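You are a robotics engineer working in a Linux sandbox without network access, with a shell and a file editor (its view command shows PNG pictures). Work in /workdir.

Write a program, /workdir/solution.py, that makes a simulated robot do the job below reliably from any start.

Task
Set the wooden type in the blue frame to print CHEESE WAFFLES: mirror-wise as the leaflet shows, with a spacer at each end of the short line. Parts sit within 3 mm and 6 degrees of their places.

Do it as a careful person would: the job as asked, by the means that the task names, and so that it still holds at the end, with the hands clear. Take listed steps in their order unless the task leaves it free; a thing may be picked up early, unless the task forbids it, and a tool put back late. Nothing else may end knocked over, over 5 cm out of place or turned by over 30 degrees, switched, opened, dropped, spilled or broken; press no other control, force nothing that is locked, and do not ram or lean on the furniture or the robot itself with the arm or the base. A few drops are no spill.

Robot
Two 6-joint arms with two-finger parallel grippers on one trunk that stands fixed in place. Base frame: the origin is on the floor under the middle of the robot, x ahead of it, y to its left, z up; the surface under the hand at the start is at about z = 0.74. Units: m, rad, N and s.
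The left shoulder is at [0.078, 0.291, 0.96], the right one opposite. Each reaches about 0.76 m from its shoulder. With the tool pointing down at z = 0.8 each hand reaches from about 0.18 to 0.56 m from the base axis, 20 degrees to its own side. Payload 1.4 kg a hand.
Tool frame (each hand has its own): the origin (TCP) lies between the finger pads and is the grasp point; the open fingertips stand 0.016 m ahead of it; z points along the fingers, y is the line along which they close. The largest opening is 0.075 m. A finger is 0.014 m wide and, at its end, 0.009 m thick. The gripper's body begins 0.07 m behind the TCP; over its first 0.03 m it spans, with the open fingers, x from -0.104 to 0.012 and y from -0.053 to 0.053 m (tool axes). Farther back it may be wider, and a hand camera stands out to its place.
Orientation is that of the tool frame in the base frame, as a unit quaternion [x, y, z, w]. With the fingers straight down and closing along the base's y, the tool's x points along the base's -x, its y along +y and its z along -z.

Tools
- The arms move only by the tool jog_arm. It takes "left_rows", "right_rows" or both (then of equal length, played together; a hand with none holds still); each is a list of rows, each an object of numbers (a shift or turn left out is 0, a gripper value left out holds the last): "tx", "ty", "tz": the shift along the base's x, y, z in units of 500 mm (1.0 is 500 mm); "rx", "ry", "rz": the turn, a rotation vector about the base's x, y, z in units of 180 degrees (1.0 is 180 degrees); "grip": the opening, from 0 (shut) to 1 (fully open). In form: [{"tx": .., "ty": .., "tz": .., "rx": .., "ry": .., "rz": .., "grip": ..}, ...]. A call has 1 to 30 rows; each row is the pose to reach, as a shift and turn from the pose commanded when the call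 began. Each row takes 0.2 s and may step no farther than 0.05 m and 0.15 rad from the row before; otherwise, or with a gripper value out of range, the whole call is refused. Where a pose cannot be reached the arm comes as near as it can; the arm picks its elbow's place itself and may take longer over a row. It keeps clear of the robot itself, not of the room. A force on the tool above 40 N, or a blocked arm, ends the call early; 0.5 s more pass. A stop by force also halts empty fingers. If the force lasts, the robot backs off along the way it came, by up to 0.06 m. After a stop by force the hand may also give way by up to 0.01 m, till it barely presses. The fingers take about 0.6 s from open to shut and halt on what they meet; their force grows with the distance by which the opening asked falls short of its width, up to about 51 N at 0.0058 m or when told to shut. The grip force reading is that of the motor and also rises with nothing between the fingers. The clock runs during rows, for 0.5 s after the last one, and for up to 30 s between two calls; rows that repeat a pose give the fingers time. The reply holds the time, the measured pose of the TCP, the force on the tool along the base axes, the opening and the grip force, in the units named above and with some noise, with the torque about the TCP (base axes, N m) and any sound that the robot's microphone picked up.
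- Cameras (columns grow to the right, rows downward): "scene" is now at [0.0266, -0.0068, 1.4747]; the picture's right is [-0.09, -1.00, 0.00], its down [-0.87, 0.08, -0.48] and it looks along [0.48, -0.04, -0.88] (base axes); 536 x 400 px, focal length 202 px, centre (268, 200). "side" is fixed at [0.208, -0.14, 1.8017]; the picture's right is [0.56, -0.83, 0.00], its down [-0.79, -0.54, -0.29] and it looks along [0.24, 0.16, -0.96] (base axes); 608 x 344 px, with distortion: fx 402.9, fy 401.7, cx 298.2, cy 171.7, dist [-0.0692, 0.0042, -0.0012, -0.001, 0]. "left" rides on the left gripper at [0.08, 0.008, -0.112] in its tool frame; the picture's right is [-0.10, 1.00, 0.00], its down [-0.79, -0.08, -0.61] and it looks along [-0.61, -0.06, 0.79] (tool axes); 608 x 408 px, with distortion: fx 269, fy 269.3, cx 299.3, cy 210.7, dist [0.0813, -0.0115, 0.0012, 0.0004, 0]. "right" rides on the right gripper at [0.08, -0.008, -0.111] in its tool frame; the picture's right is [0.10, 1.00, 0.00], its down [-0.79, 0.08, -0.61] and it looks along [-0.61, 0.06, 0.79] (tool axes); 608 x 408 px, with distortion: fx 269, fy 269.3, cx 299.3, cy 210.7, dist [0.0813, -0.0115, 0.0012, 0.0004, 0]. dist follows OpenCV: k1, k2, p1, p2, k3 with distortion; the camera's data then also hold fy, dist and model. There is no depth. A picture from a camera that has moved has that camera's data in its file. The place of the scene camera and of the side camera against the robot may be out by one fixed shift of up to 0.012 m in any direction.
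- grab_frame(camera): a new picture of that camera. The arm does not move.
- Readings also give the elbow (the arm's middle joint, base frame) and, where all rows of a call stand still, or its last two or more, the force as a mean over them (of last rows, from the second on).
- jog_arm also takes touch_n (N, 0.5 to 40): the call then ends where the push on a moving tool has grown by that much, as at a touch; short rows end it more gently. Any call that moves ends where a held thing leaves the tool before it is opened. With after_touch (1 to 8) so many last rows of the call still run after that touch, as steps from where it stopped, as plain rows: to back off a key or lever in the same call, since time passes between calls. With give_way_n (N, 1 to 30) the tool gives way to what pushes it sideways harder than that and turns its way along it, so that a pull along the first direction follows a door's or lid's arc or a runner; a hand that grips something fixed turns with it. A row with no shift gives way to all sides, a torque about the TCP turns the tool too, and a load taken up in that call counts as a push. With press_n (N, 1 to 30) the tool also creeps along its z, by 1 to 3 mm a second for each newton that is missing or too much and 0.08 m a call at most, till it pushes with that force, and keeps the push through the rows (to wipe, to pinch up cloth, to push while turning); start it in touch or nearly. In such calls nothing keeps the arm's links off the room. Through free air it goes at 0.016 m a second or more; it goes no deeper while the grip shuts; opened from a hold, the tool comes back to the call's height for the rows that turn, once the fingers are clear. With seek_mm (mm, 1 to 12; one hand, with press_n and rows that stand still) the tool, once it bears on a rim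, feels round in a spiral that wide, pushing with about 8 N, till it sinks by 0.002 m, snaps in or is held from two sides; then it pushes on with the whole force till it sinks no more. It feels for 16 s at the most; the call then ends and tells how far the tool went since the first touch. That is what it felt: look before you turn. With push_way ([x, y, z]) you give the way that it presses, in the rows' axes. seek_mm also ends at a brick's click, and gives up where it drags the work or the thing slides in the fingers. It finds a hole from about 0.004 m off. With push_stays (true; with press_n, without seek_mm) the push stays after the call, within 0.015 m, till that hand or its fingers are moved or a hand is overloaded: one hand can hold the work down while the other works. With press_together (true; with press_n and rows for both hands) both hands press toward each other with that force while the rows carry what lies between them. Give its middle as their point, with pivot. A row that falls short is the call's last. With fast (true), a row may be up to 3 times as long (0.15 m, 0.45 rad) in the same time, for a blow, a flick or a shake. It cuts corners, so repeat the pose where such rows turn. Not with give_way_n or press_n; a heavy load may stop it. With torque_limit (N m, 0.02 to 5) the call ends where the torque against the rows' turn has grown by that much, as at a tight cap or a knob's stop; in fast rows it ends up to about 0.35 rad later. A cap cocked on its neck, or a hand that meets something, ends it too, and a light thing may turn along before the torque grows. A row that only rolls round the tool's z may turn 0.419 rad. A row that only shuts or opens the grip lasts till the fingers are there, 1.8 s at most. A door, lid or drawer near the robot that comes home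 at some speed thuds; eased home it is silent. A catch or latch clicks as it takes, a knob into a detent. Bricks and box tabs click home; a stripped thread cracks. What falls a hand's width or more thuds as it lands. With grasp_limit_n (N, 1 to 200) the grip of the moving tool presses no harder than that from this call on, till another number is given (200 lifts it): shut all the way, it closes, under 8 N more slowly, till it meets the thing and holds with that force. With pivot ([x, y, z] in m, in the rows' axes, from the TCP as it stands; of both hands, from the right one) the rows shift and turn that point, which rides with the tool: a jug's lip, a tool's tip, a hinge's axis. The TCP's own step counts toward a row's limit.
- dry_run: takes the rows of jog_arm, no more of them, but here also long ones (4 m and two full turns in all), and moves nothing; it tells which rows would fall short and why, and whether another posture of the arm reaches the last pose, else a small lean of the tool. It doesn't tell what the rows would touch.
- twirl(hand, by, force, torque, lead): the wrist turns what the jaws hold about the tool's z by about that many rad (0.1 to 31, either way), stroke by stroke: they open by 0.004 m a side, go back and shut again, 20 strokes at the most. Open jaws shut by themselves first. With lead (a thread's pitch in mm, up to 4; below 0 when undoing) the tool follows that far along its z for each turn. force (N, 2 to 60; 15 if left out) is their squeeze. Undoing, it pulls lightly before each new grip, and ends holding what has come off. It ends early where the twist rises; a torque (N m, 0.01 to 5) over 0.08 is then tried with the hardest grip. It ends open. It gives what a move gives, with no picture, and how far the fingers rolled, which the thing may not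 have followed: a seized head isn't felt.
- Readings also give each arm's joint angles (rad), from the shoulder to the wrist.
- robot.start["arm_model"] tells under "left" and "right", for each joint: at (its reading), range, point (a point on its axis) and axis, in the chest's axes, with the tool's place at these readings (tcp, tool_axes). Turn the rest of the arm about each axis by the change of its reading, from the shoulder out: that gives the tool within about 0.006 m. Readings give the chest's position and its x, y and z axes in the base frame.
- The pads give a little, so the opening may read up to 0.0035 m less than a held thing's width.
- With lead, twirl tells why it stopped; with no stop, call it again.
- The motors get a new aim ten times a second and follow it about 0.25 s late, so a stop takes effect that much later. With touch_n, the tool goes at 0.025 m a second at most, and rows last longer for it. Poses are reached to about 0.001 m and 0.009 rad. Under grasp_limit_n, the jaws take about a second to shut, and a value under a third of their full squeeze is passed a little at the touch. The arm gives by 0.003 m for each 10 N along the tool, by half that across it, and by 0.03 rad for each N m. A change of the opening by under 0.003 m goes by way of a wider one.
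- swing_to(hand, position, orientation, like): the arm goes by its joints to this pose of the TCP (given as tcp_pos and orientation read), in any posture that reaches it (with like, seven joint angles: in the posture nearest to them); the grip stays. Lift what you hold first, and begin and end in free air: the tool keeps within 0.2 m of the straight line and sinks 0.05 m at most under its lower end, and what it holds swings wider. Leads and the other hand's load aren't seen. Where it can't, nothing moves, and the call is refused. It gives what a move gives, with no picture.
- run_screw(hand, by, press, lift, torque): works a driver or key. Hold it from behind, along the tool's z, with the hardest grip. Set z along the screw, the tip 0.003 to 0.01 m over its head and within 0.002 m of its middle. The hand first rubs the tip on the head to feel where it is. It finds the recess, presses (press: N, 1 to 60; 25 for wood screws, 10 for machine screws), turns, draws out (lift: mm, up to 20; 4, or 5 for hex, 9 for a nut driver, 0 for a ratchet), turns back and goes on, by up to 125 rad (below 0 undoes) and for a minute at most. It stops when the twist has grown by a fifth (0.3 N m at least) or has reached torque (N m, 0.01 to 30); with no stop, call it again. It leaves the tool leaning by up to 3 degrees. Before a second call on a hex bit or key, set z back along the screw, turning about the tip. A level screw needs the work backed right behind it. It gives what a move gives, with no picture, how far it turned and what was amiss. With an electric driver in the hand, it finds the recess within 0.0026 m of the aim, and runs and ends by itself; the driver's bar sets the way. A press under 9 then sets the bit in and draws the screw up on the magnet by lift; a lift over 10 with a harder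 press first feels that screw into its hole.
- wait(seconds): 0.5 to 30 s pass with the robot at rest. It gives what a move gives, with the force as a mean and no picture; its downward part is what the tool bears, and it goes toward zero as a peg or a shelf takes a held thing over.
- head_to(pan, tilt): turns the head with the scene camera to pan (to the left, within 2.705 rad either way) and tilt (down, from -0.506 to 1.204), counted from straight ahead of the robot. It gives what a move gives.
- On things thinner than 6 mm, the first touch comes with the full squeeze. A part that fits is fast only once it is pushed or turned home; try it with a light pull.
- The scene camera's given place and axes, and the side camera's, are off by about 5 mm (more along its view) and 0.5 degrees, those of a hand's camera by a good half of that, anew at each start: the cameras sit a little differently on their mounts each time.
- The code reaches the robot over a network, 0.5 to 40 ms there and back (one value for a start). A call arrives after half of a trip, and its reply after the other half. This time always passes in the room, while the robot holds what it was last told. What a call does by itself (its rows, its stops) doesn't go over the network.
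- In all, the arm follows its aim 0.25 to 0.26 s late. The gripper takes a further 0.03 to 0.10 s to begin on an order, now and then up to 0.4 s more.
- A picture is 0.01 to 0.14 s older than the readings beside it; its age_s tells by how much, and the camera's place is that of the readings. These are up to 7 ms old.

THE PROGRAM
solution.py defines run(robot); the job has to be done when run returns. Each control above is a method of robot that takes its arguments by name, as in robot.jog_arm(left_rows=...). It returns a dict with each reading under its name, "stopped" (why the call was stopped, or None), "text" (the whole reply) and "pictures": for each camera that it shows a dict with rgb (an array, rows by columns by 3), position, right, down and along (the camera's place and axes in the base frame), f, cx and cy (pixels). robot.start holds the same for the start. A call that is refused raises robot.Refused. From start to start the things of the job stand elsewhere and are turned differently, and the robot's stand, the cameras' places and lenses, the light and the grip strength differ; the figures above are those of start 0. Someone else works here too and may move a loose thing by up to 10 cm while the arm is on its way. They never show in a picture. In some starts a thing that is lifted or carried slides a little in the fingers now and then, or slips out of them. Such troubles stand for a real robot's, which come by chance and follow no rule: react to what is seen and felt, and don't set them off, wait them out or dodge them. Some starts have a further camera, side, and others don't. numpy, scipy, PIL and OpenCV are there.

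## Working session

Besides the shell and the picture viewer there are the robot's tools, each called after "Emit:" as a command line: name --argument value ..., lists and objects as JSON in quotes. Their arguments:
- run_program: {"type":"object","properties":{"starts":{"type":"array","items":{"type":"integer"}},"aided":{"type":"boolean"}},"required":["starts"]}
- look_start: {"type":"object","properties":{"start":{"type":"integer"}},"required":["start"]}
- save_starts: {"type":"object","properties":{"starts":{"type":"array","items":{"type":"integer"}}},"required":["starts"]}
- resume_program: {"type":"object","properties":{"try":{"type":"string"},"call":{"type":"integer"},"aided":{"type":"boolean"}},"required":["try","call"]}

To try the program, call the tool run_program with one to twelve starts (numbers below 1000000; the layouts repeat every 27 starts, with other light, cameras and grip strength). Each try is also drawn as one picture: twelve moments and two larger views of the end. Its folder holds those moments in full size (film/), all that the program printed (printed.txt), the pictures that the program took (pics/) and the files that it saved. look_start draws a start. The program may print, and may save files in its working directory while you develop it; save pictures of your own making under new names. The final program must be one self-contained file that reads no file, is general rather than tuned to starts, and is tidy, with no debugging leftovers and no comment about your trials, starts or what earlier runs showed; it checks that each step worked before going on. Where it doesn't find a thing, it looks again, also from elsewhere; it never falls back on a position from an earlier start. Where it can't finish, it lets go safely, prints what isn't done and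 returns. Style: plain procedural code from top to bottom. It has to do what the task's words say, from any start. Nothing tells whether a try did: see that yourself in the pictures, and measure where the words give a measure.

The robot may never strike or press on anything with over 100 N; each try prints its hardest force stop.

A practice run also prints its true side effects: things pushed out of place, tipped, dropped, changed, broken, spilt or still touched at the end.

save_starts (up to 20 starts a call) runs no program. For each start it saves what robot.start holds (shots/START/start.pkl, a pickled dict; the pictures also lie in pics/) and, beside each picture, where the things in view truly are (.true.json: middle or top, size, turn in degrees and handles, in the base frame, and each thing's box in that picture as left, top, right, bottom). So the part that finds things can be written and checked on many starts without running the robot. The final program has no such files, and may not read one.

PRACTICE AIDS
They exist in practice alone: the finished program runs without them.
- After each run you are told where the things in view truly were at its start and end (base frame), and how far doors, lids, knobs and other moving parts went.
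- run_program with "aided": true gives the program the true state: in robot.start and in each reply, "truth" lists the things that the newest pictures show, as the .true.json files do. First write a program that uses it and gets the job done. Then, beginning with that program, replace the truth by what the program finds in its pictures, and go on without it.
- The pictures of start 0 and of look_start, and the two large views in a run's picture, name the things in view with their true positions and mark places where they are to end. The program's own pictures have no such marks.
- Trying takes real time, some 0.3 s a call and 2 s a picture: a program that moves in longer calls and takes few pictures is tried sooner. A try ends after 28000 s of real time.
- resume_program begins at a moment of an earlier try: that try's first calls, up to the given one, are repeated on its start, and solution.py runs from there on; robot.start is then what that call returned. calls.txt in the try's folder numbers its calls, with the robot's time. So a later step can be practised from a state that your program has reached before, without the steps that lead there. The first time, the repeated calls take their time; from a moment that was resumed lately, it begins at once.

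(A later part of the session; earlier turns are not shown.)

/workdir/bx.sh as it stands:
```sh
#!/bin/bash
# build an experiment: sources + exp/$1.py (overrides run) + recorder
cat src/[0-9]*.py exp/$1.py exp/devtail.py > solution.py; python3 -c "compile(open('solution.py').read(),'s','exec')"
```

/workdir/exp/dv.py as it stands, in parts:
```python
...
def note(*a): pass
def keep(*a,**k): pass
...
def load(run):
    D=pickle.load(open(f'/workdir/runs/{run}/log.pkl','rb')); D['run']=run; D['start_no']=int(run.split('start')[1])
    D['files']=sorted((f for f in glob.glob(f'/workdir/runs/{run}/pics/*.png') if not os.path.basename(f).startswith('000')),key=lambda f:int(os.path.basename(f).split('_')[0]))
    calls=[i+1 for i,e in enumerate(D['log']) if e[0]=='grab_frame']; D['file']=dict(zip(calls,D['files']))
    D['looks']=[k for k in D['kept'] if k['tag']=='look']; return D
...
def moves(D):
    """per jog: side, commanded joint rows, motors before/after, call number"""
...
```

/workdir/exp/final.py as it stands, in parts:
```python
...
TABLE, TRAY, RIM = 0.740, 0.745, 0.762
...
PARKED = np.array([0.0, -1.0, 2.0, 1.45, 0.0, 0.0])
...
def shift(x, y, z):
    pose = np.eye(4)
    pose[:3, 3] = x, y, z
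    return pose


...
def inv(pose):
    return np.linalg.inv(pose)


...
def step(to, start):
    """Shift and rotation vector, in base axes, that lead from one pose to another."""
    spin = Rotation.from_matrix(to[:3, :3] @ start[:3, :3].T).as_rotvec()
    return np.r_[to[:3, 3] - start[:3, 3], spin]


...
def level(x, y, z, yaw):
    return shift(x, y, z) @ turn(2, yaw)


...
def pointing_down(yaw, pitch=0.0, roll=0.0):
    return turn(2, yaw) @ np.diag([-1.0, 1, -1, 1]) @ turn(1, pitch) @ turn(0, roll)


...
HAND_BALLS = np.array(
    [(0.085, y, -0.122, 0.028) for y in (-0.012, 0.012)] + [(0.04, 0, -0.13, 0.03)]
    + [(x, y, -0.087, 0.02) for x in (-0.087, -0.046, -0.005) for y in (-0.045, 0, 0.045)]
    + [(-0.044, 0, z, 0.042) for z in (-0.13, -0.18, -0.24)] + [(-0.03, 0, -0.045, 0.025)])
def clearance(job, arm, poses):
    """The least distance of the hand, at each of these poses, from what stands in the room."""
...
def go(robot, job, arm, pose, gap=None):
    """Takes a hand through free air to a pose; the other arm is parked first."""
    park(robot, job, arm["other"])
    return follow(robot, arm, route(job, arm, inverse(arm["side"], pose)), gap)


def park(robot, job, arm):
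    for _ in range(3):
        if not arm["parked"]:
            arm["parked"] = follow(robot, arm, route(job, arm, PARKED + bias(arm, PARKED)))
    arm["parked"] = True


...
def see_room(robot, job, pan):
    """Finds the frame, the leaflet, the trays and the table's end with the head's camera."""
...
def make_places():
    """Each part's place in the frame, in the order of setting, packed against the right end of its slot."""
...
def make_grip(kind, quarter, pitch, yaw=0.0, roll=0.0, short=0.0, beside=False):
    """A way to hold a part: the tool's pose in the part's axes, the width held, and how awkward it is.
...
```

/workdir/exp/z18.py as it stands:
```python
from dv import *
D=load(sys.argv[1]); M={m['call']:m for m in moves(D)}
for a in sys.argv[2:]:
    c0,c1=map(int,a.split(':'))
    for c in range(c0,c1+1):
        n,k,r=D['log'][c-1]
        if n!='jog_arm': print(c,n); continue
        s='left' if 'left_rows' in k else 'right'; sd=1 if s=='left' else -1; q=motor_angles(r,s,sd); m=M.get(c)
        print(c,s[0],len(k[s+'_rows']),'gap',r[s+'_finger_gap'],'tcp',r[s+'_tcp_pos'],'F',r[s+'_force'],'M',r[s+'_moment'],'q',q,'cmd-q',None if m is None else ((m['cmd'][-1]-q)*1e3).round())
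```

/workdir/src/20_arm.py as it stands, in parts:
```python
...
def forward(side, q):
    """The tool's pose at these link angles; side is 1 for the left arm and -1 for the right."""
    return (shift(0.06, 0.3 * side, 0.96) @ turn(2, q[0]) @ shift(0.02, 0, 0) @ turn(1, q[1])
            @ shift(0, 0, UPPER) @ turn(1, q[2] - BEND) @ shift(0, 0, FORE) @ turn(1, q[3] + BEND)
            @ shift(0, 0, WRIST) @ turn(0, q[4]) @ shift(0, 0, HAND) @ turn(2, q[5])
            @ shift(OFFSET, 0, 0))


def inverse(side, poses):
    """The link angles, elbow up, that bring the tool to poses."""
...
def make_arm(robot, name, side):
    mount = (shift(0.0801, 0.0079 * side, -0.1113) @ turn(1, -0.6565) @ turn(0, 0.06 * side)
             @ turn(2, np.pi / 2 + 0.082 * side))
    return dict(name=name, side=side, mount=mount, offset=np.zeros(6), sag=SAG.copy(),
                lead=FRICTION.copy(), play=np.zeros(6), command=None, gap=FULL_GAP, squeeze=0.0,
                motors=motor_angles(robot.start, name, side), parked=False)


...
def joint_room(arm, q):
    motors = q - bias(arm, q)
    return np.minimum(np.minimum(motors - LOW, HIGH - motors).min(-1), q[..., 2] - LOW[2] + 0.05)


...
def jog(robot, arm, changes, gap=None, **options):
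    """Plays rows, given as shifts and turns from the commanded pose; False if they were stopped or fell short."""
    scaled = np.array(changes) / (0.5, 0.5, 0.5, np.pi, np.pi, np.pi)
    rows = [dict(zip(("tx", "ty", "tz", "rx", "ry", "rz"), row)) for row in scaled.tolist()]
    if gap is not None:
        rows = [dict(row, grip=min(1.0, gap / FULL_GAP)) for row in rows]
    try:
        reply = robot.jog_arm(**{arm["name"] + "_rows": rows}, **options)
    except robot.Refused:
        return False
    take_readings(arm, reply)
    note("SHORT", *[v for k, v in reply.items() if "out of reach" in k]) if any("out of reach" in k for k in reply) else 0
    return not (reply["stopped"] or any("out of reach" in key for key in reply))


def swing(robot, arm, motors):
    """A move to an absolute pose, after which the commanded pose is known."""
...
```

```bash
cd /workdir && cat > exp/x22.py <<'E'

def run(robot):
    arms = [make_arm(robot, "left", 1), make_arm(robot, "right", -1)]
    job = dict(arms=arms, parts=[], places=make_places(), failed=[], dice=np.random.default_rng(0))
    for arm, other in zip(arms, arms[::-1]):
        swing(robot, arm, PARKED)
        arm.update(parked=True, other=other)
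    see_room(robot, job, 0)
    job["frame"] = shift(5, 5, RIM)
    arm = arms[1]
    go(robot, job, arm, shift(0.33, -0.22, 0.86) @ pointing_down(0), 0.045)
    rng = np.random.default_rng(int(abs(robot.start["left_tcp_pos"][0]) * 1e4)); n = 0; out = []
    while n < 900:
        if n < 300:
            T = level(0.224, -0.309, 0.74, np.radians(-73)) @ make_grip("_", rng.choice((0, 2)), rng.uniform(-0.6, 0.3), rng.uniform(-.3, .3), rng.uniform(-.25, .25))["tool"]
        else:
            T = shift(rng.uniform(0.19, 0.3), rng.uniform(-0.48, 0.2), rng.uniform(0.762, 0.84)) @ pointing_down(rng.uniform(-np.pi, np.pi), rng.uniform(-0.8, 0.3), rng.uniform(-0.3, 0.3))
        if joint_room(arm, inverse(-1, T)) < 0.05 or not -0.035 < clearance(job, arm, T[None])[0] < 0.04: continue
        row = dict(zip(("tx", "ty", "tz", "rx", "ry", "rz"), (step(T, arm["command"]) / (0.5, 0.5, 0.5, np.pi, np.pi, np.pi)).tolist()))
        r = robot.dry_run(right_rows=[row]); n += 1
        keep("dry", T=T, text=r["text"])
        if n < 12: note(clearance(job, arm, T[None])[0], r["text"])
    for arm in arms: park(robot, job, arm)
E
./bx.sh x22
```

```text
(no output)
```

Emit:
run_program --starts '[16,43]' --aided true

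```text
start 16: the program ran to its end; ended at 18 s after 906 calls; force stops 0; side effects: none; picture: runs/022_start16/film.png
truly, at the start (base frame, m): type frame middle [0.322, -0.088, 0.751], turned 30.0 degrees; letter c block middle [0.288, -0.224, 0.752], turned 93.0 degrees; letter h block middle [0.367, -0.285, 0.757], turned -7.0 degrees; letter e block middle [0.311, 0.139, 0.757], turned -130.0 degrees; letter e block middle [0.223, -0.405, 0.752], turned -44.0 degrees; letter s block middle [0.492, -0.214, 0.752], turned 172.0 degrees; letter e block middle [0.331, 0.303, 0.752], turned -45.0 degrees; letter w block middle [0.533, 0.204, 0.752], turned -115.0 degrees; letter a block middle [0.464, -0.042, 0.752], turned 95.0 degrees; letter f block middle [0.413, -0.475, 0.752], turned 154.0 degrees; letter f block middle [0.509, 0.067, 0.752], turned 176.0 degrees; letter l block middle [0.298, -0.496, 0.752], turned -98.0 degrees; letter e block middle [0.486, -0.138, 0.752], turned 14.0 degrees; letter s block middle [0.321, -0.384, 0.757], turned 112.0 degrees; metal spacer middle [0.224, -0.309, 0.75], turned -73.0 degrees; metal spacer middle [0.508, 0.138, 0.75], turned 125.0 degrees
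truly, at the end (base frame, m): type frame middle [0.322, -0.088, 0.751], turned 30.0 degrees; letter c block middle [0.288, -0.224, 0.752], turned 93.0 degrees; letter h block middle [0.367, -0.285, 0.757], turned -7.0 degrees; letter e block middle [0.311, 0.139, 0.757], turned -130.0 degrees; letter e block middle [0.223, -0.405, 0.752], turned -44.0 degrees; letter s block middle [0.492, -0.214, 0.752], turned 172.0 degrees; letter e block middle [0.331, 0.303, 0.752], turned -45.0 degrees; letter w block middle [0.533, 0.204, 0.752], turned -115.0 degrees; letter a block middle [0.464, -0.042, 0.752], turned 95.0 degrees; letter f block middle [0.413, -0.475, 0.752], turned 154.0 degrees; letter f block middle [0.509, 0.067, 0.752], turned 176.0 degrees; letter l block middle [0.298, -0.496, 0.752], turned -98.0 degrees; letter e block middle [0.486, -0.138, 0.752], turned 14.0 degrees; letter s block middle [0.321, -0.384, 0.757], turned 112.0 degrees; metal spacer middle [0.224, -0.309, 0.75], turned -73.0 degrees; metal spacer middle [0.508, 0.138, 0.75], turned 125.0 degrees

start 43: the program ran to its end; ended at 31 s after 906 calls; force stops 0; side effects: none; picture: runs/022_start43/film.png
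truly, at the start (base frame, m): type frame middle [0.322, -0.088, 0.751], turned 30.0 degrees; letter c block middle [0.288, -0.224, 0.752], turned 93.0 degrees; letter h block middle [0.367, -0.284, 0.757], turned -7.0 degrees; letter e block middle [0.311, 0.139, 0.757], turned -130.0 degrees; letter e block middle [0.223, -0.405, 0.752], turned -44.0 degrees; letter s block middle [0.492, -0.214, 0.752], turned 172.0 degrees; letter e block middle [0.331, 0.303, 0.752], turned -45.0 degrees; letter w block middle [0.533, 0.204, 0.752], turned -115.0 degrees; letter a block middle [0.464, -0.042, 0.752], turned 95.0 degrees; letter f block middle [0.413, -0.474, 0.752], turned 154.0 degrees; letter f block middle [0.509, 0.067, 0.752], turned 176.0 degrees; letter l block middle [0.298, -0.496, 0.752], turned -98.0 degrees; letter e block middle [0.487, -0.137, 0.752], turned 14.0 degrees; letter s block middle [0.321, -0.384, 0.757], turned 112.0 degrees; metal spacer middle [0.224, -0.309, 0.75], turned -73.0 degrees; metal spacer middle [0.508, 0.138, 0.75], turned 125.0 degrees
truly, at the end (base frame, m): type frame middle [0.322, -0.088, 0.751], turned 30.0 degrees; letter c block middle [0.288, -0.224, 0.752], turned 93.0 degrees; letter h block middle [0.367, -0.284, 0.757], turned -7.0 degrees; letter e block middle [0.311, 0.139, 0.757], turned -130.0 degrees; letter e block middle [0.223, -0.405, 0.752], turned -44.0 degrees; letter s block middle [0.492, -0.214, 0.752], turned 172.0 degrees; letter e block middle [0.331, 0.303, 0.752], turned -45.0 degrees; letter w block middle [0.533, 0.204, 0.752], turned -115.0 degrees; letter a block middle [0.464, -0.042, 0.752], turned 95.0 degrees; letter f block middle [0.413, -0.474, 0.752], turned 154.0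 degrees; letter f block middle [0.509, 0.067, 0.752], turned 176.0 degrees; letter l block middle [0.298, -0.496, 0.752], turned -98.0 degrees; letter e block middle [0.487, -0.137, 0.752], turned 14.0 degrees; letter s block middle [0.321, -0.384, 0.757], turned 112.0 degrees; metal spacer middle [0.224, -0.309, 0.75], turned -73.0 degrees; metal spacer middle [0.508, 0.138, 0.75], turned 125.0 degrees
```

```bash
cd /workdir && head -8 runs/022_start16/notes.txt | cut -c1-330; cd exp; cat > z25.py <<'E'
from dv import *
import collections,re
K=sum(([k for k in load(r)['kept'] if k['tag']=='dry'] for r in ('022_start16','022_start43')),[])
print(collections.Counter(re.sub(r'[-0-9.]+','#',k['text'])[:150] for k in K).most_common(8))
pickle.dump([(k['T'],k['text']) for k in K],open('dry.pkl','wb'))
E
python3 z25.py
```

```text
[4 4s] leaflet 0.9536
[4 4s] left 0.48
[6 8s] -0.0099 every row is in reach
[7 8s] -0.0175 right hand would fall short: row 1 (row 1: the arm would meet the robot's body; short by 0.028 m and 0.227 rad; no clear posture reaches the last pose from here; it does with the tool turned by [-0.087, 0.227, -0.105] rad about the base axes)
[8 8s] -0.0055 every row is in reach
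[9 8s] 0.0021 every row is in reach
[10 8s] -0.0175 right hand would fall short: row 1 (row 1: the arm would meet the robot's body; short by 0.007 m and 0.07 rad; no clear posture reaches the last pose from here; it does with the tool turned by [-0.052, 0.262, -0.035] rad about the base axes)
[11 8s] -0.0105 every row is in reach
[('every row is in reach', 1353), ("right hand would fall short: row # (row #: the arm would meet the robot's body; short by # m and # rad; no clear posture reaches the last pose from he", 432), ("right hand would fall short: row # (row #: the arm would meet the robot's body; short by # m and # rad; another posture of the arm reaches the last po", 13), ('right hand would fall short: row # (row #: joint # at its end (# is at the shoulder); short by # m and # rad; another posture of the arm reaches the l', 1), ('right hand would fall short: row # (row #: joint # at its end (# is at the shoulder); short by # m and # rad; no clear posture reaches the last pose f', 1)]
```

```bash
cd /workdir/exp && cat > z26.py <<'E'
from dv import *
K=pickle.load(open('dry.pkl','rb')); T=np.array([k[0] for k in K]); bad=np.array(['body' in k[1] for k in K])
at=HAND_BALLS[:,:3]@np.swapaxes(T[:,:3,:3],-1,-2)+T[:,None,:3,3]; x,y,z=np.moveaxis(at,-1,0)
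g=np.maximum.reduce([x-.18,np.abs(y)-.42,np.abs(z-.9)-.03])-HAND_BALLS[:,3]
m=g.min(1); w=g.argmin(1); grp=np.where(w<3,0,np.where(w<12,1,np.where(w<15,2,3))); yy=y[np.arange(len(w)),w]
for name,G in zip(('camera','body','wrist','finger'),range(4)):
  for lo,hi in ((-1,-.38),(-.38,-.22),(-.22,-.12),(-.12,.3)):
    print(name,lo,hi,' '.join(f"{int(a*1e3)}:{bad[s].sum()}/{s.sum()}" for a in np.arange(-.035,.04,.005) for s in [(grp==G)&(m>=a)&(m<a+.005)&(yy>=lo)&(yy<hi)] if s.any()))
# the spacer of layout 16
S=np.r_[0:300,900:1200]; P=level(.224,-.309,.74,np.radians(-73)); L=inv(P)@T[S]
pitch=np.degrees(np.arcsin(L[:,2,0])); rimhigh=np.degrees(np.arcsin(T[S][:,2,1]*np.sign(T[S][:,0,1]))); qt=L[:,0,0]>0; yaw=np.degrees(np.arctan(L[:,0,1]/L[:,1,1]))
for q in (0,1):
    print('quarter',2*q)
    for p in range(-35,20,10):
        print(p,' '.join(f"{r}:{(~bad[S][s]).sum()}/{s.sum()}" for r in range(-15,15,5) for s in [(qt==q)&(pitch>=p)&(pitch<p+10)&(rimhigh>=r)&(rimhigh<r+5)]))
E
python3 z26.py
```

```text
camera -1 -0.38 -35:3/10 -30:4/9 -25:3/7 -20:0/4 -15:2/10 -9:1/11 -4:1/3 0:1/10 5:0/8 10:0/2 15:0/3 20:0/11 25:0/4 30:0/3 35:0/1
camera -0.38 -0.22 -35:15/36 -30:18/46 -25:10/34 -20:4/18 -15:4/26 -9:0/19 -4:0/18 0:0/12 5:0/7 10:0/12 15:0/4 20:0/6 25:0/4 30:0/3 35:0/2
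camera -0.22 -0.12 -35:6/14 -30:10/23 -25:14/31 -20:6/28 -15:5/22 -9:6/20 -4:0/3 0:0/2 5:0/2 10:0/3 15:0/4 20:0/3 25:0/3 30:0/1
camera -0.12 0.3 -35:15/41 -30:9/35 -25:10/27 -20:3/24 -15:4/24 -9:3/25 -4:3/18 0:0/13 5:0/14 10:0/16 15:0/4 20:0/4 25:0/6 30:0/2 35:0/5
body -1 -0.38 -35:2/3 -30:4/7 -25:1/5 -20:2/8 -15:3/12 -9:1/9 -4:1/11 0:1/15 5:1/9 10:0/7 15:0/6 20:0/7 25:0/12 30:0/3 35:0/4 40:0/1
body -0.38 -0.22 -35:5/8 -30:13/27 -25:7/36 -20:13/62 -15:9/45 -9:23/108 -4:3/56 0:0/24 5:0/8 10:0/5 15:0/6 20:0/4 25:0/4 30:0/6 35:0/7
body -0.22 -0.12 -35:6/12 -30:1/3 -25:1/9 -20:1/11 -15:0/3 -9:1/9 -4:0/3 0:0/6 5:0/10 10:0/4 20:0/5 25:0/2 30:0/1 35:0/3
body -0.12 0.3 -35:12/21 -30:13/24 -25:3/16 -20:4/25 -15:0/20 -9:1/14 -4:0/18 0:0/16 5:0/23 10:0/18 15:0/21 20:0/9 25:0/7 30:0/10 35:0/4
wrist -1 -0.38 -35:6/6 -30:6/6 -25:3/3 -20:1/1 -15:0/2 -9:1/1
wrist -0.38 -0.22 -35:24/24 -30:30/30 -25:19/19 -20:11/15 -15:12/18 -9:5/11 5:0/1 25:0/1
wrist -0.22 -0.12 -35:3/3 -30:3/3 -25:4/4 -20:0/1
wrist -0.12 0.3 -35:4/4 -30:8/8 -25:6/6 -20:2/4 -15:3/5 -4:1/1 5:0/1 20:0/1
finger -1 -0.38 
finger -0.38 -0.22 
finger -0.22 -0.12 
finger -0.12 0.3 -15:1/1 -4:0/1
quarter 0
-35 -15:6/9 -10:12/21 -5:9/14 0:5/15 5:0/11 10:0/2
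-25 -15:7/9 -10:12/19 -5:14/25 0:9/12 5:0/12 10:0/0
-15 -15:10/10 -10:19/19 -5:13/15 0:10/13 5:2/10 10:0/4
-5 -15:14/14 -10:19/19 -5:15/15 0:9/9 5:3/4 10:0/7
5 -15:22/22 -10:8/8 -5:9/9 0:11/11 5:8/9 10:0/2
15 -15:4/4 -10:4/4 -5:1/1 0:7/7 5:2/2 10:0/0
quarter 2
-35 -15:1/1 -10:1/1 -5:2/2 0:1/1 5:2/3 10:0/1
-25 -15:5/5 -10:10/10 -5:7/7 0:4/5 5:0/4 10:0/4
-15 -15:11/14 -10:9/10 -5:8/8 0:5/11 5:2/10 10:0/5
-5 -15:7/11 -10:5/13 -5:5/14 0:4/12 5:0/12 10:0/3
5 -15:3/9 -10:4/14 -5:8/17 0:2/11 5:0/5 10:0/1
15 -15:3/5 -10:1/1 -5:0/0 0:0/1 5:0/2 10:0/0
```

```bash
cd /workdir/exp && cat > z27.py <<'E'
from dv import *
from scipy.optimize import minimize
K=pickle.load(open('dry.pkl','rb')); T=np.array([k[0] for k in K]); bad=np.array(['body' in k[1] for k in K])
def dist(B,p):
    at=B[:,:3]@np.swapaxes(T[:,:3,:3],-1,-2)+T[:,None,:3,3]; x,y,z=np.moveaxis(at,-1,0)
    return np.maximum.reduce([x-p[0],np.abs(y)-p[1],p[2]-z,z-p[3]])-B[:,3]
def balls(p):
    return np.array([(p[4],y,p[5],p[6]) for y in (-p[7],p[7])]+[(x,y,p[8],.02) for x in (p[9],p[10]) for y in (-p[11],0,p[11])]+[(-.044,0,z,p[12]) for z in (-.13,-.155,-.18,-.21,-.24)])
p0=np.array([.18,.42,.87,.93,.085,-.122,.028,.012,-.087,-.087,-.005,.045,.042])
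def loss(p,s):
    m=dist(balls(p),p).min(1); return np.logaddexp(0,np.where(bad,m,-m)/s).mean()+((p-p0)**2).sum()/.03**2*.002
best=None
for z0 in (.87,.89,.91):
    p=p0.copy(); p[2]=z0; p[3]=z0+.06
    for s in (.004,.002):
        p=minimize(lambda u:loss(u/1e3,s),p*1e3,method='Powell',options=dict(maxiter=8,xtol=.05)).x/1e3
    m=dist(balls(p),p).min(1); print(round(loss(p,.002),3),(p*1e3).round(),'false free',(bad&(m>0)).sum(),'false bad',(~bad&(m<0)).sum())
print(T[bad&(m>.003)][:,:3,3].round(2).tolist())
E
python3 z27.py
```

```text
0.134 [ 146.  432.  818.  874.   82. -144.   16.   26.  -54.  -85.    0.   45.   59.] false free 39 false bad 30
0.135 [ 147.  434.  818.  873.   90. -137.   10.   29.  -53.  -85.   -0.   45.   59.] false free 41 false bad 33
0.162 [ 153.  421.  823.  891.   84. -123.   14.   19.  -60.  -84.   -0.   39.   52.] false free 45 false bad 36
[[0.22, -0.3, 0.77], [0.22, -0.3, 0.77], [0.22, -0.3, 0.77], [0.22, -0.3, 0.77], [0.22, -0.3, 0.77], [0.2, -0.07, 0.83], [0.2, -0.47, 0.82], [0.23, -0.41, 0.82], [0.24, -0.01, 0.77], [0.22, -0.3, 0.77], [0.23, -0.31, 0.77], [0.3, 0.16, 0.77], [0.23, -0.33, 0.83], [0.25, 0.13, 0.77], [0.2, -0.05, 0.84], [0.26, -0.17, 0.77], [0.3, -0.15, 0.8], [0.26, 0.13, 0.78], [0.25, -0.41, 0.78], [0.29, -0.34, 0.79], [0.23, -0.44, 0.79], [0.19, -0.44, 0.77]]
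```

```bash
cd /workdir/exp && cat > z28.py <<'E'
from dv import *
from scipy.optimize import minimize
K=pickle.load(open('dry.pkl','rb')); T=np.array([k[0] for k in K]); bad=np.array(['body' in k[1] for k in K]); Q=inverse(-1,T)
B=HAND_BALLS; at=B[:,:3]@np.swapaxes(T[:,:3,:3],-1,-2)+T[:,None,:3,3]; x,y,z=np.moveaxis(at,-1,0)
G=np.array([0]*3+[1]*9+[2]*3+[3])
def margins(p):
    return np.maximum.reduce([x-p[0],np.abs(y)-p[1],p[2]-z,z-p[3]])-B[:,3]-np.r_[0,p[4:6],0][G]
def margins2(p):  # low plate + taller trunk / arm bases
    return np.minimum(np.maximum.reduce([x-p[0],np.abs(y)-p[1],p[2]-z,z-p[3]]),np.maximum(x-p[4],np.abs(y)-p[5]))-B[:,3]
for f,p0s in ((margins,[[.16,.42,.82,.93,0,0],[.16,.42,.87,.93,0,.015]]),(margins2,[[.16,.42,.82,.88,.12,.42],[.16,.42,.87,.93,.12,.15]])):
  for p0 in p0s:
    p=np.array(p0)
    for s in (.005,.003):
        p=minimize(lambda u:np.logaddexp(0,np.where(bad,1,-1)*f(u/1e3).min(1)/s).clip(0,4).mean(),p*1e3,method='Powell').x/1e3
    m=f(p).min(1); print((p*1e3).round(),[(t,(bad&(m>t/1e3)).sum(),(~bad&(m<t/1e3)).sum()) for t in (0,4,8,12)])
m=margins(np.array([.18,.42,.87,.93,0,0])).min(1); print('now',[(t,(bad&(m>t/1e3)).sum(),(~bad&(m<t/1e3)).sum()) for t in (-12,-6,0,4,8,12)])
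E
python3 z28.py; python3 - <<'E'
import json,glob
E
```

```text
[142. 404. 732. 894.   5.  19.] [(0, 68, 47), (4, 36, 113), (8, 15, 219), (12, 7, 344)]
[142. 404. 625. 894.   5.  19.] [(0, 68, 47), (4, 36, 113), (8, 15, 219), (12, 7, 344)]
[146. 403. 749. 894.  61. 431.] [(0, 77, 49), (4, 36, 128), (8, 18, 231), (12, 10, 353)]
[146. 401. 692. 894. -22. 150.] [(0, 77, 47), (4, 36, 126), (8, 19, 230), (12, 12, 353)]
now [(-12, 66, 545), (-6, 13, 741), (0, 3, 906), (4, 1, 981), (8, 0, 1049), (12, 0, 1116)]
```

View /workdir/runs/020_start259/film.png

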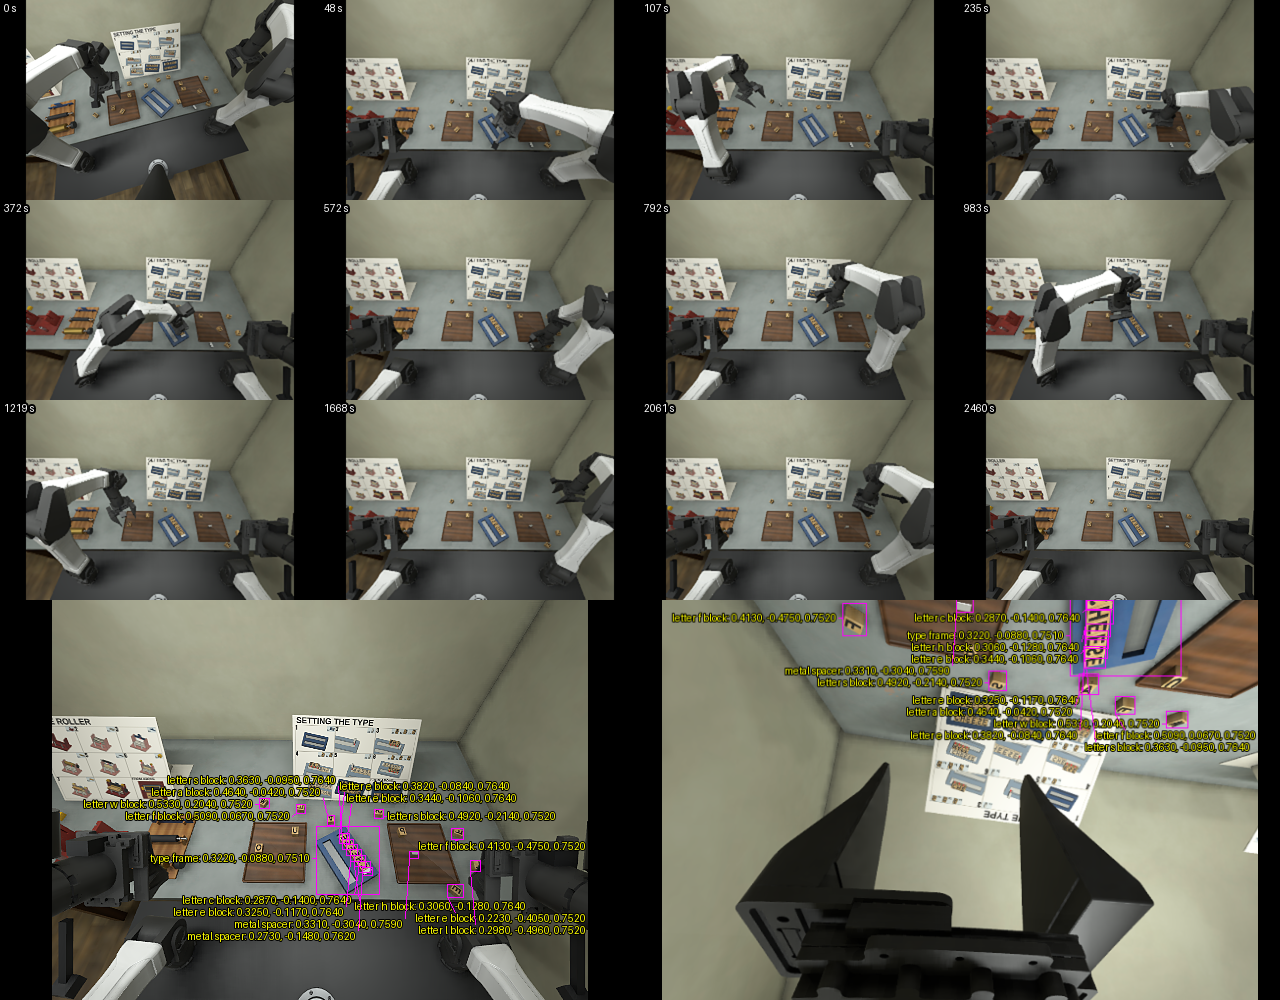

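```bash
cd /workdir/exp && cat >> z28.py <<'E'
p=np.array([.142,.404,.7,.894,.005,.019])
for S in (np.r_[300:900],np.r_[1200:1800],np.r_[0:300],np.r_[900:1200]):
    print([(d,int(((margins(p+[d/1e3,0,0,0,0,0]).min(1)<0)!=bad)[S].sum())) for d in (-12,-8,-4,0,4,8,12)])
m=margins(p).min(1)
for i in np.flatnonzero(bad&(m>.008)): print(round(m[i]*1e3),T[i,:3,3].round(2),Q[i].round(2),K[i][1][70:140])
E
python3 z28.py | tail -20; cd ..; python3 exp/z18.py 2>/dev/null; cd exp; python3 - <<'E'
from dv import *
# would the new model have foreseen the short rows of real runs?
p=np.array([.142,.404,.7,.894,.005,.019]); G=np.array([0]*3+[1]*9+[2]*3+[3])
for run in ('020_start245','020_start259'):
    D=load(run); M={m['call']:m for m in moves(D)}
    for i,(n,k,r) in enumerate(D['log']):
        if n=='jog_arm' and any('out of reach' in a for a in r) and i+1 in M:
            m=M[i+1]; T=np.array([forward(m['side'],q) for q in m['cmd']]); B=HAND_BALLS
            at=B[:,:3]@np.swapaxes(T[:,:3,:3],-1,-2)+T[:,None,:3,3]; x,y,z=np.moveaxis(at,-1,0)
            g=(np.maximum.reduce([x-p[0],np.abs(y)-p[1],z-p[3]])-B[:,3]-np.r_[0,p[4:6],0][G])
            print(run,i+1,m['side'],round(g.min()*1e3),G[g.min(0).argmin()],T[-1,:3,3],m['cmd'][-1])
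E
```

```text
now [(-12, 66, 545), (-6, 13, 741), (0, 3, 906), (4, 1, 981), (8, 0, 1049), (12, 0, 1116)]
[(-12, 57), (-8, 49), (-4, 39), (0, 38), (4, 42), (8, 62), (12, 86)]
[(-12, 50), (-8, 42), (-4, 39), (0, 44), (4, 50), (8, 62), (12, 80)]
[(-12, 63), (-8, 48), (-4, 27), (0, 21), (4, 26), (8, 41), (12, 69)]
[(-12, 50), (-8, 32), (-4, 15), (0, 15), (4, 21), (8, 46), (12, 64)]
10 [ 0.3  -0.43  0.79] [-0.51  0.06  2.76 -0.22 -0.21 -0.82] t's body; short by 0.035 m and 0.105 rad; another posture of the arm r
11 [ 0.2  -0.07  0.83] [ 0.88  0.17  2.26  0.73 -0.49 -1.65] t's body; short by 0.01 m and 0.14 rad; no clear posture reaches the l
26 [ 0.2  -0.47  0.82] [-1.25  0.08  2.5   0.49 -0.27  0.81] t's body; short by 0.049 m and 0.349 rad; another posture of the arm r
12 [ 0.22 -0.3   0.77] [0.33 0.21 2.66 0.47 0.6  1.63] t's body; short by 0.037 m and 0.332 rad; another posture of the arm r
10 [ 0.23 -0.31  0.77] [ 0.06  0.23  2.58  0.62 -0.11 -1.99] t's body; short by 0.003 m and 0.035 rad; no clear posture reaches the
9 [ 0.23 -0.33  0.83] [0.36 0.   2.6  0.75 0.79 1.62] t's body; short by 0.013 m and 0.122 rad; another posture of the arm r
11 [0.2  0.14 0.81] [ 1.12  1.04  1.01  1.26 -0.66 -1.73] t's body; short by 0.035 m and 0.262 rad; no clear posture reaches the
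15 [0.25 0.13 0.77] [ 1.07  0.74  1.72  0.33 -0.53 -1.28] t's body; short by 0.005 m and 0.035 rad; no clear posture reaches the
19 [ 0.2  -0.05  0.84] [ 0.97  0.35  2.    1.01 -0.42 -1.78] t's body; short by 0.018 m and 0.227 rad; no clear posture reaches the
9 [ 0.26 -0.17  0.77] [0.73 0.29 2.43 0.52 0.45 1.76] t's body; short by 0.015 m and 0.14 rad; no clear posture reaches the 
14 [0.26 0.13 0.78] [ 1.16  1.12  0.88  1.25 -0.21 -1.49] t's body; short by 0.006 m and 0.035 rad; no clear posture reaches the
15 [ 0.25 -0.41  0.78] [-0.84  0.29  2.48  0.47 -0.65 -1.38] t's body; short by 0.069 m and 0.262 rad; another posture of the arm r
12 [ 0.2  -0.07  0.82] [ 0.77  0.18  2.37  0.65 -0.65 -1.91] t's body; short by 0.028 m and 0.367 rad; no clear posture reaches the
8 [ 0.23 -0.44  0.79] [-0.39  0.01  2.77 -0.01  0.55  0.64] t's body; short by 0.039 m and 0.192 rad; another posture of the arm r
24 [ 0.19 -0.44  0.77] [-0.94  0.36  2.39  0.53  0.03  0.64] t's body; short by 0.032 m and 0.175 rad; another posture of the arm r
020_start245 286 1 19 1 [ 0.24 -0.13  0.75] [-1.12  1.08  1.09  1.09  0.41  1.78]
020_start245 301 1 19 1 [ 0.24 -0.13  0.75] [-1.12  1.08  1.09  1.1   0.41  1.78]
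020_start245 440 1 31 1 [ 0.19 -0.01  0.84] [-0.91  0.56  1.8   0.84  0.68  0.41]
020_start259 331 -1 39 1 [ 0.23 -0.37  0.94] [-0.12 -0.73  2.51  1.04  0.05 -1.61]
020_start259 341 1 31 1 [ 0.18 -0.09  0.84] [-1.07  0.95  1.12  1.27  0.62  0.52]
020_start259 346 1 28 1 [ 0.18 -0.08  0.83] [-1.07  0.95  1.16  1.27  0.62  0.52]
020_start259 351 1 28 1 [ 0.18 -0.08  0.83] [-1.07  0.95  1.16  1.27  0.62  0.52]
020_start259 356 1 28 1 [ 0.18 -0.08  0.83] [-1.07  0.95  1.16  1.27  0.62  0.52]
020_start259 361 1 32 1 [ 0.19 -0.07  0.84] [-1.03  0.74  1.45  1.03  0.65  0.74]
020_start259 370 1 31 1 [ 0.18 -0.09  0.84] [-1.07  0.95  1.12  1.27  0.62  0.52]
020_start259 376 -1 31 1 [ 0.21 -0.1   0.81] [ 0.67  0.36  2.19  0.92 -0.13  1.97]
020_start259 382 1 33 1 [ 0.18 -0.1   0.84] [-1.04  0.93  1.17  1.18  0.69  0.24]
020_start259 387 1 29 1 [ 0.19 -0.07  0.84] [-1.05  0.74  1.45  1.03  0.61  0.74]
020_start259 538 -1 16 0 [ 0.17 -0.11  0.84] [ 0.54  0.32  2.3   0.79 -0.83 -0.74]
020_start259 594 1 23 1 [ 0.19 -0.08  0.81] [-1.12  1.15  0.82  1.45  0.29  0.01]
020_start259 987 1 61 3 [0.16 0.34 0.94] [-0.19 -0.61  2.44  1.31 -0.11  0.95]
020_start259 1087 -1 30 1 [ 0.2  -0.06  0.81] [ 0.64  0.36  2.28  0.73 -0.42  1.98]
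020_start259 1148 1 20 1 [ 0.17 -0.07  0.83] [-0.96  0.57  1.92  0.36  0.85  0.2 ]
020_start259 1154 -1 33 1 [ 0.2  -0.09  0.82] [ 0.9   0.66  1.77  1.11 -0.22 -0.32]
020_start259 1160 1 20 1 [ 0.17 -0.07  0.83] [-0.96  0.57  1.92  0.36  0.85  0.2 ]
020_start259 1168 -1 34 1 [ 0.21 -0.09  0.82] [ 0.9   0.66  1.77  1.11 -0.18 -0.32]
020_start259 1174 1 20 1 [ 0.17 -0.07  0.83] [-0.96  0.57  1.92  0.36  0.85  0.2 ]
020_start259 1191 1 65 3 [0.1  0.04 0.94] [-1.7   0.09  1.94  1.06 -0.43  0.16]
020_start259 1199 -1 34 1 [ 0.2  -0.08  0.82] [ 0.62  0.42  2.18  0.87 -0.35  1.67]
020_start259 1205 1 24 1 [ 0.19 -0.08  0.82] [-1.12  1.15  0.83  1.45  0.28  0.01]
```

```bash
cd /workdir/exp && cat > z29.py <<'E'
from dv import *
import re
from scipy.optimize import minimize
K=pickle.load(open('dry.pkl','rb')); K=[k for k in K if 'another posture' not in k[1]]
T=[k[0] for k in K]; bad=['body' in k[1] for k in K]; real=[0]*len(K)
if not os.path.exists('realposes.pkl'):
    R=[]
    for d in sorted(glob.glob('../runs/019_*')+glob.glob('../runs/020_*')):
        D=load(os.path.basename(d)); skip=False
        for m in moves(D):
            r=D['log'][m['call']-1][2]; txt=' '.join(str(v) for a,v in r.items() if 'out of reach' in a)
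            P=forward(m['side'],m['cmd'][-1])
            if m['side']>0: P=np.diag([1,-1,1,1.])@P@np.diag([1,-1,1,1.])
            if txt:
                if 'body' in txt and P[2,3]<.86: R.append((P,True))
            elif P[0,3]<.3 and P[2,3]<.86 and np.abs(m['cmd'][-1]-m['q1']).max()<.1: R.append((P,False))
    pickle.dump(R,open('realposes.pkl','wb'))
R=pickle.load(open('realposes.pkl','rb')); T=np.array(T+[r[0] for r in R]); bad=np.array(bad+[r[1] for r in R]); real=np.array(real+[1]*len(R))>0
print(len(R),bad[real].sum())
B=HAND_BALLS; at=B[:,:3]@np.swapaxes(T[:,:3,:3],-1,-2)+T[:,None,:3,3]; x,y,z=np.moveaxis(at,-1,0)
G=np.array([0]*3+[1]*9+[2]*3+[3])
def margins(p):
    return np.minimum(np.maximum.reduce([x-p[0],np.abs(y)-p[1],z-p[2]]),np.maximum(np.hypot(x-p[5],y)-p[6],z-p[7]))-B[:,3]-np.r_[0,p[3:5],0][G]
def margins2(p):
    return np.maximum.reduce([x-np.interp(np.abs(y),(p[5],p[6]),(p[7],p[0])),np.abs(y)-p[1],z-p[2]])-B[:,3]-np.r_[0,p[3:5],0][G]
W=np.where(real&bad,3,1)
for f,p0s in ((margins,[[.142,.404,.894,.005,.019,0,.17,.9]]),(margins2,[[.142,.404,.894,.005,.019,.1,.25,.17]])):
  for p0 in p0s:
    p=np.array(p0)
    for s in (.005,.003):
        p=minimize(lambda u:(W*np.logaddexp(0,np.where(bad,1,-1)*f(u/1e3).min(1)/s).clip(0,6)).mean(),p*1e3,method='Powell').x/1e3
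    m=f(p).min(1); print((p*1e3).round(),[(t,(bad&(m>t/1e3)).sum(),(~bad&(m<t/1e3)).sum()) for t in (0,4,8,12)]); print((m[real&bad]*1e3).round(),np.sort(m[real&~bad]*1e3)[:20].round())
E
python3 z29.py
```

```text
1010 25
[142. 396. 892.   7.  -9. -19. 168. 892.] [(0, 69, 57), (4, 48, 132), (8, 32, 247), (12, 27, 365)]
[17. 22.  5. 18. 17. 22. 29. 26. 26. 26. 29. 29. 30. 31. 24. 17. 21. 28. 13. 29. 13. 31. 13. 32. 22.] [ 5.  5.  5. 13. 13. 13. 15. 16. 17. 17. 17. 17. 17. 18. 18. 18. 18. 18. 18. 18.]
[149. 399. 851.  -2.  17. 115. 123. 187.] [(0, 80, 98), (4, 50, 165), (8, 38, 281), (12, 27, 403)]
[ 3.  7. -3.  2.  2.  8.  3. -4. -4. -4. 14.  3. 35.  4. 12. -3. 10. 12. -3. 17. -3. 21. -3. 16. 11.] [-8. -5. -4. -4. -4. -3. -3. -3. -2. -1. -0.  0.  0.  1.  1.  2.  2.  2.  2.  3.]
```

```bash
cd /workdir/exp && sed -i '/^W=np.where/,$d' z29.py && cat >> z29.py <<'E'
def show(name,g):
    m=(g-B[:,3]).min(1); mid=np.abs(T[:,1,3])<.2
    print(name)
    for S,nm in ((mid,'mid'),(~mid,'side')): print('  ',nm,[(t,int((bad&S&(m>t/1e3)).sum()),int((~bad&S&(m>t/1e3)).sum())) for t in (-12,-6,0,6,12)])
    print('   real bad',np.sort(m[real&bad]*1e3).round(),'\n   real ok',np.percentile(m[real&~bad]*1e3,(0,1,2,4,8)).round())
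show('old',np.maximum.reduce([x-.18,np.abs(y)-.42,np.abs(z-.9)-.03]))
for mid,side,lo in ((.18,.155,.87),(.18,.155,.83),(.18,.155,.7),(.17,.155,.7)):
    show((mid,side,lo),np.maximum.reduce([x-np.interp(np.abs(y),(.15,.25),(mid,side)),np.abs(y)-.42,z-.91,lo-z])-.012*(G==2))
E
python3 z29.py
```

```text
1010 25
old
   mid [(-12, 29, 878), (-6, 19, 803), (0, 4, 705), (6, 0, 573), (12, 0, 423)]
   side [(-12, 47, 890), (-6, 6, 737), (0, 1, 552), (6, 0, 436), (12, 0, 332)]
   real bad [-22. -16. -15. -15. -15. -14. -14. -13. -10.  -9.  -5.  -5.  -5.  -4.  -3.  -2.  -2.  -2.  -2.  -2.  -0.   0.   1.   1.   1.] 
   real ok [-19. -14. -13. -10.  -4.]
(0.18, 0.155, 0.87)
   mid [(-12, 29, 950), (-6, 20, 865), (0, 12, 773), (6, 4, 645), (12, 0, 498)]
   side [(-12, 116, 1172), (-6, 54, 1097), (0, 16, 992), (6, 0, 874), (12, 0, 754)]
   real bad [-16. -15. -15. -15. -14. -14. -13. -10.  -9.  -5.  -3.  -2.  -2.  -0.   1.   1.   1.   1.   1.   5.   6.   6.   6.   7.   7.] 
   real ok [-19. -14. -12.  -5.   0.]
(0.18, 0.155, 0.83)
   mid [(-12, 21, 937), (-6, 17, 857), (0, 11, 767), (6, 4, 641), (12, 0, 498)]
   side [(-12, 30, 1161), (-6, 9, 1068), (0, 1, 957), (6, 0, 857), (12, 0, 751)]
   real bad [-20. -15. -15. -15. -14. -14. -13. -10.  -9.  -5.  -3.  -2.  -2.  -0.   1.   1.   1.   1.   1.   5.   6.   6.   6.   7.   7.] 
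   real ok [-19. -14. -12.  -5.   0.]
(0.18, 0.155, 0.7)
   mid [(-12, 21, 937), (-6, 17, 856), (0, 11, 766), (6, 4, 641), (12, 0, 498)]
   side [(-12, 30, 1161), (-6, 9, 1068), (0, 1, 957), (6, 0, 857), (12, 0, 751)]
   real bad [-20. -15. -15. -15. -14. -14. -13. -10.  -9.  -5.  -3.  -2.  -2.  -0.   1.   1.   1.   1.   1.   5.   6.   6.   6.   7.   7.] 
   real ok [-19. -14. -12.  -5.   0.]
(0.17, 0.155, 0.7)
   mid [(-12, 34, 1025), (-6, 27, 953), (0, 17, 871), (6, 12, 794), (12, 0, 684)]
   side [(-12, 38, 1188), (-6, 9, 1110), (0, 1, 999), (6, 0, 879), (12, 0, 773)]
   real bad [-10.  -5.  -5.  -5.  -4.  -4.  -3.  -2.   0.   1.   5.   5.   5.   6.   7.   8.   8.   8.   8.   8.  10.  10.  11.  11.  11.] 
   real ok [-9. -4. -3.  3.  9.]
```

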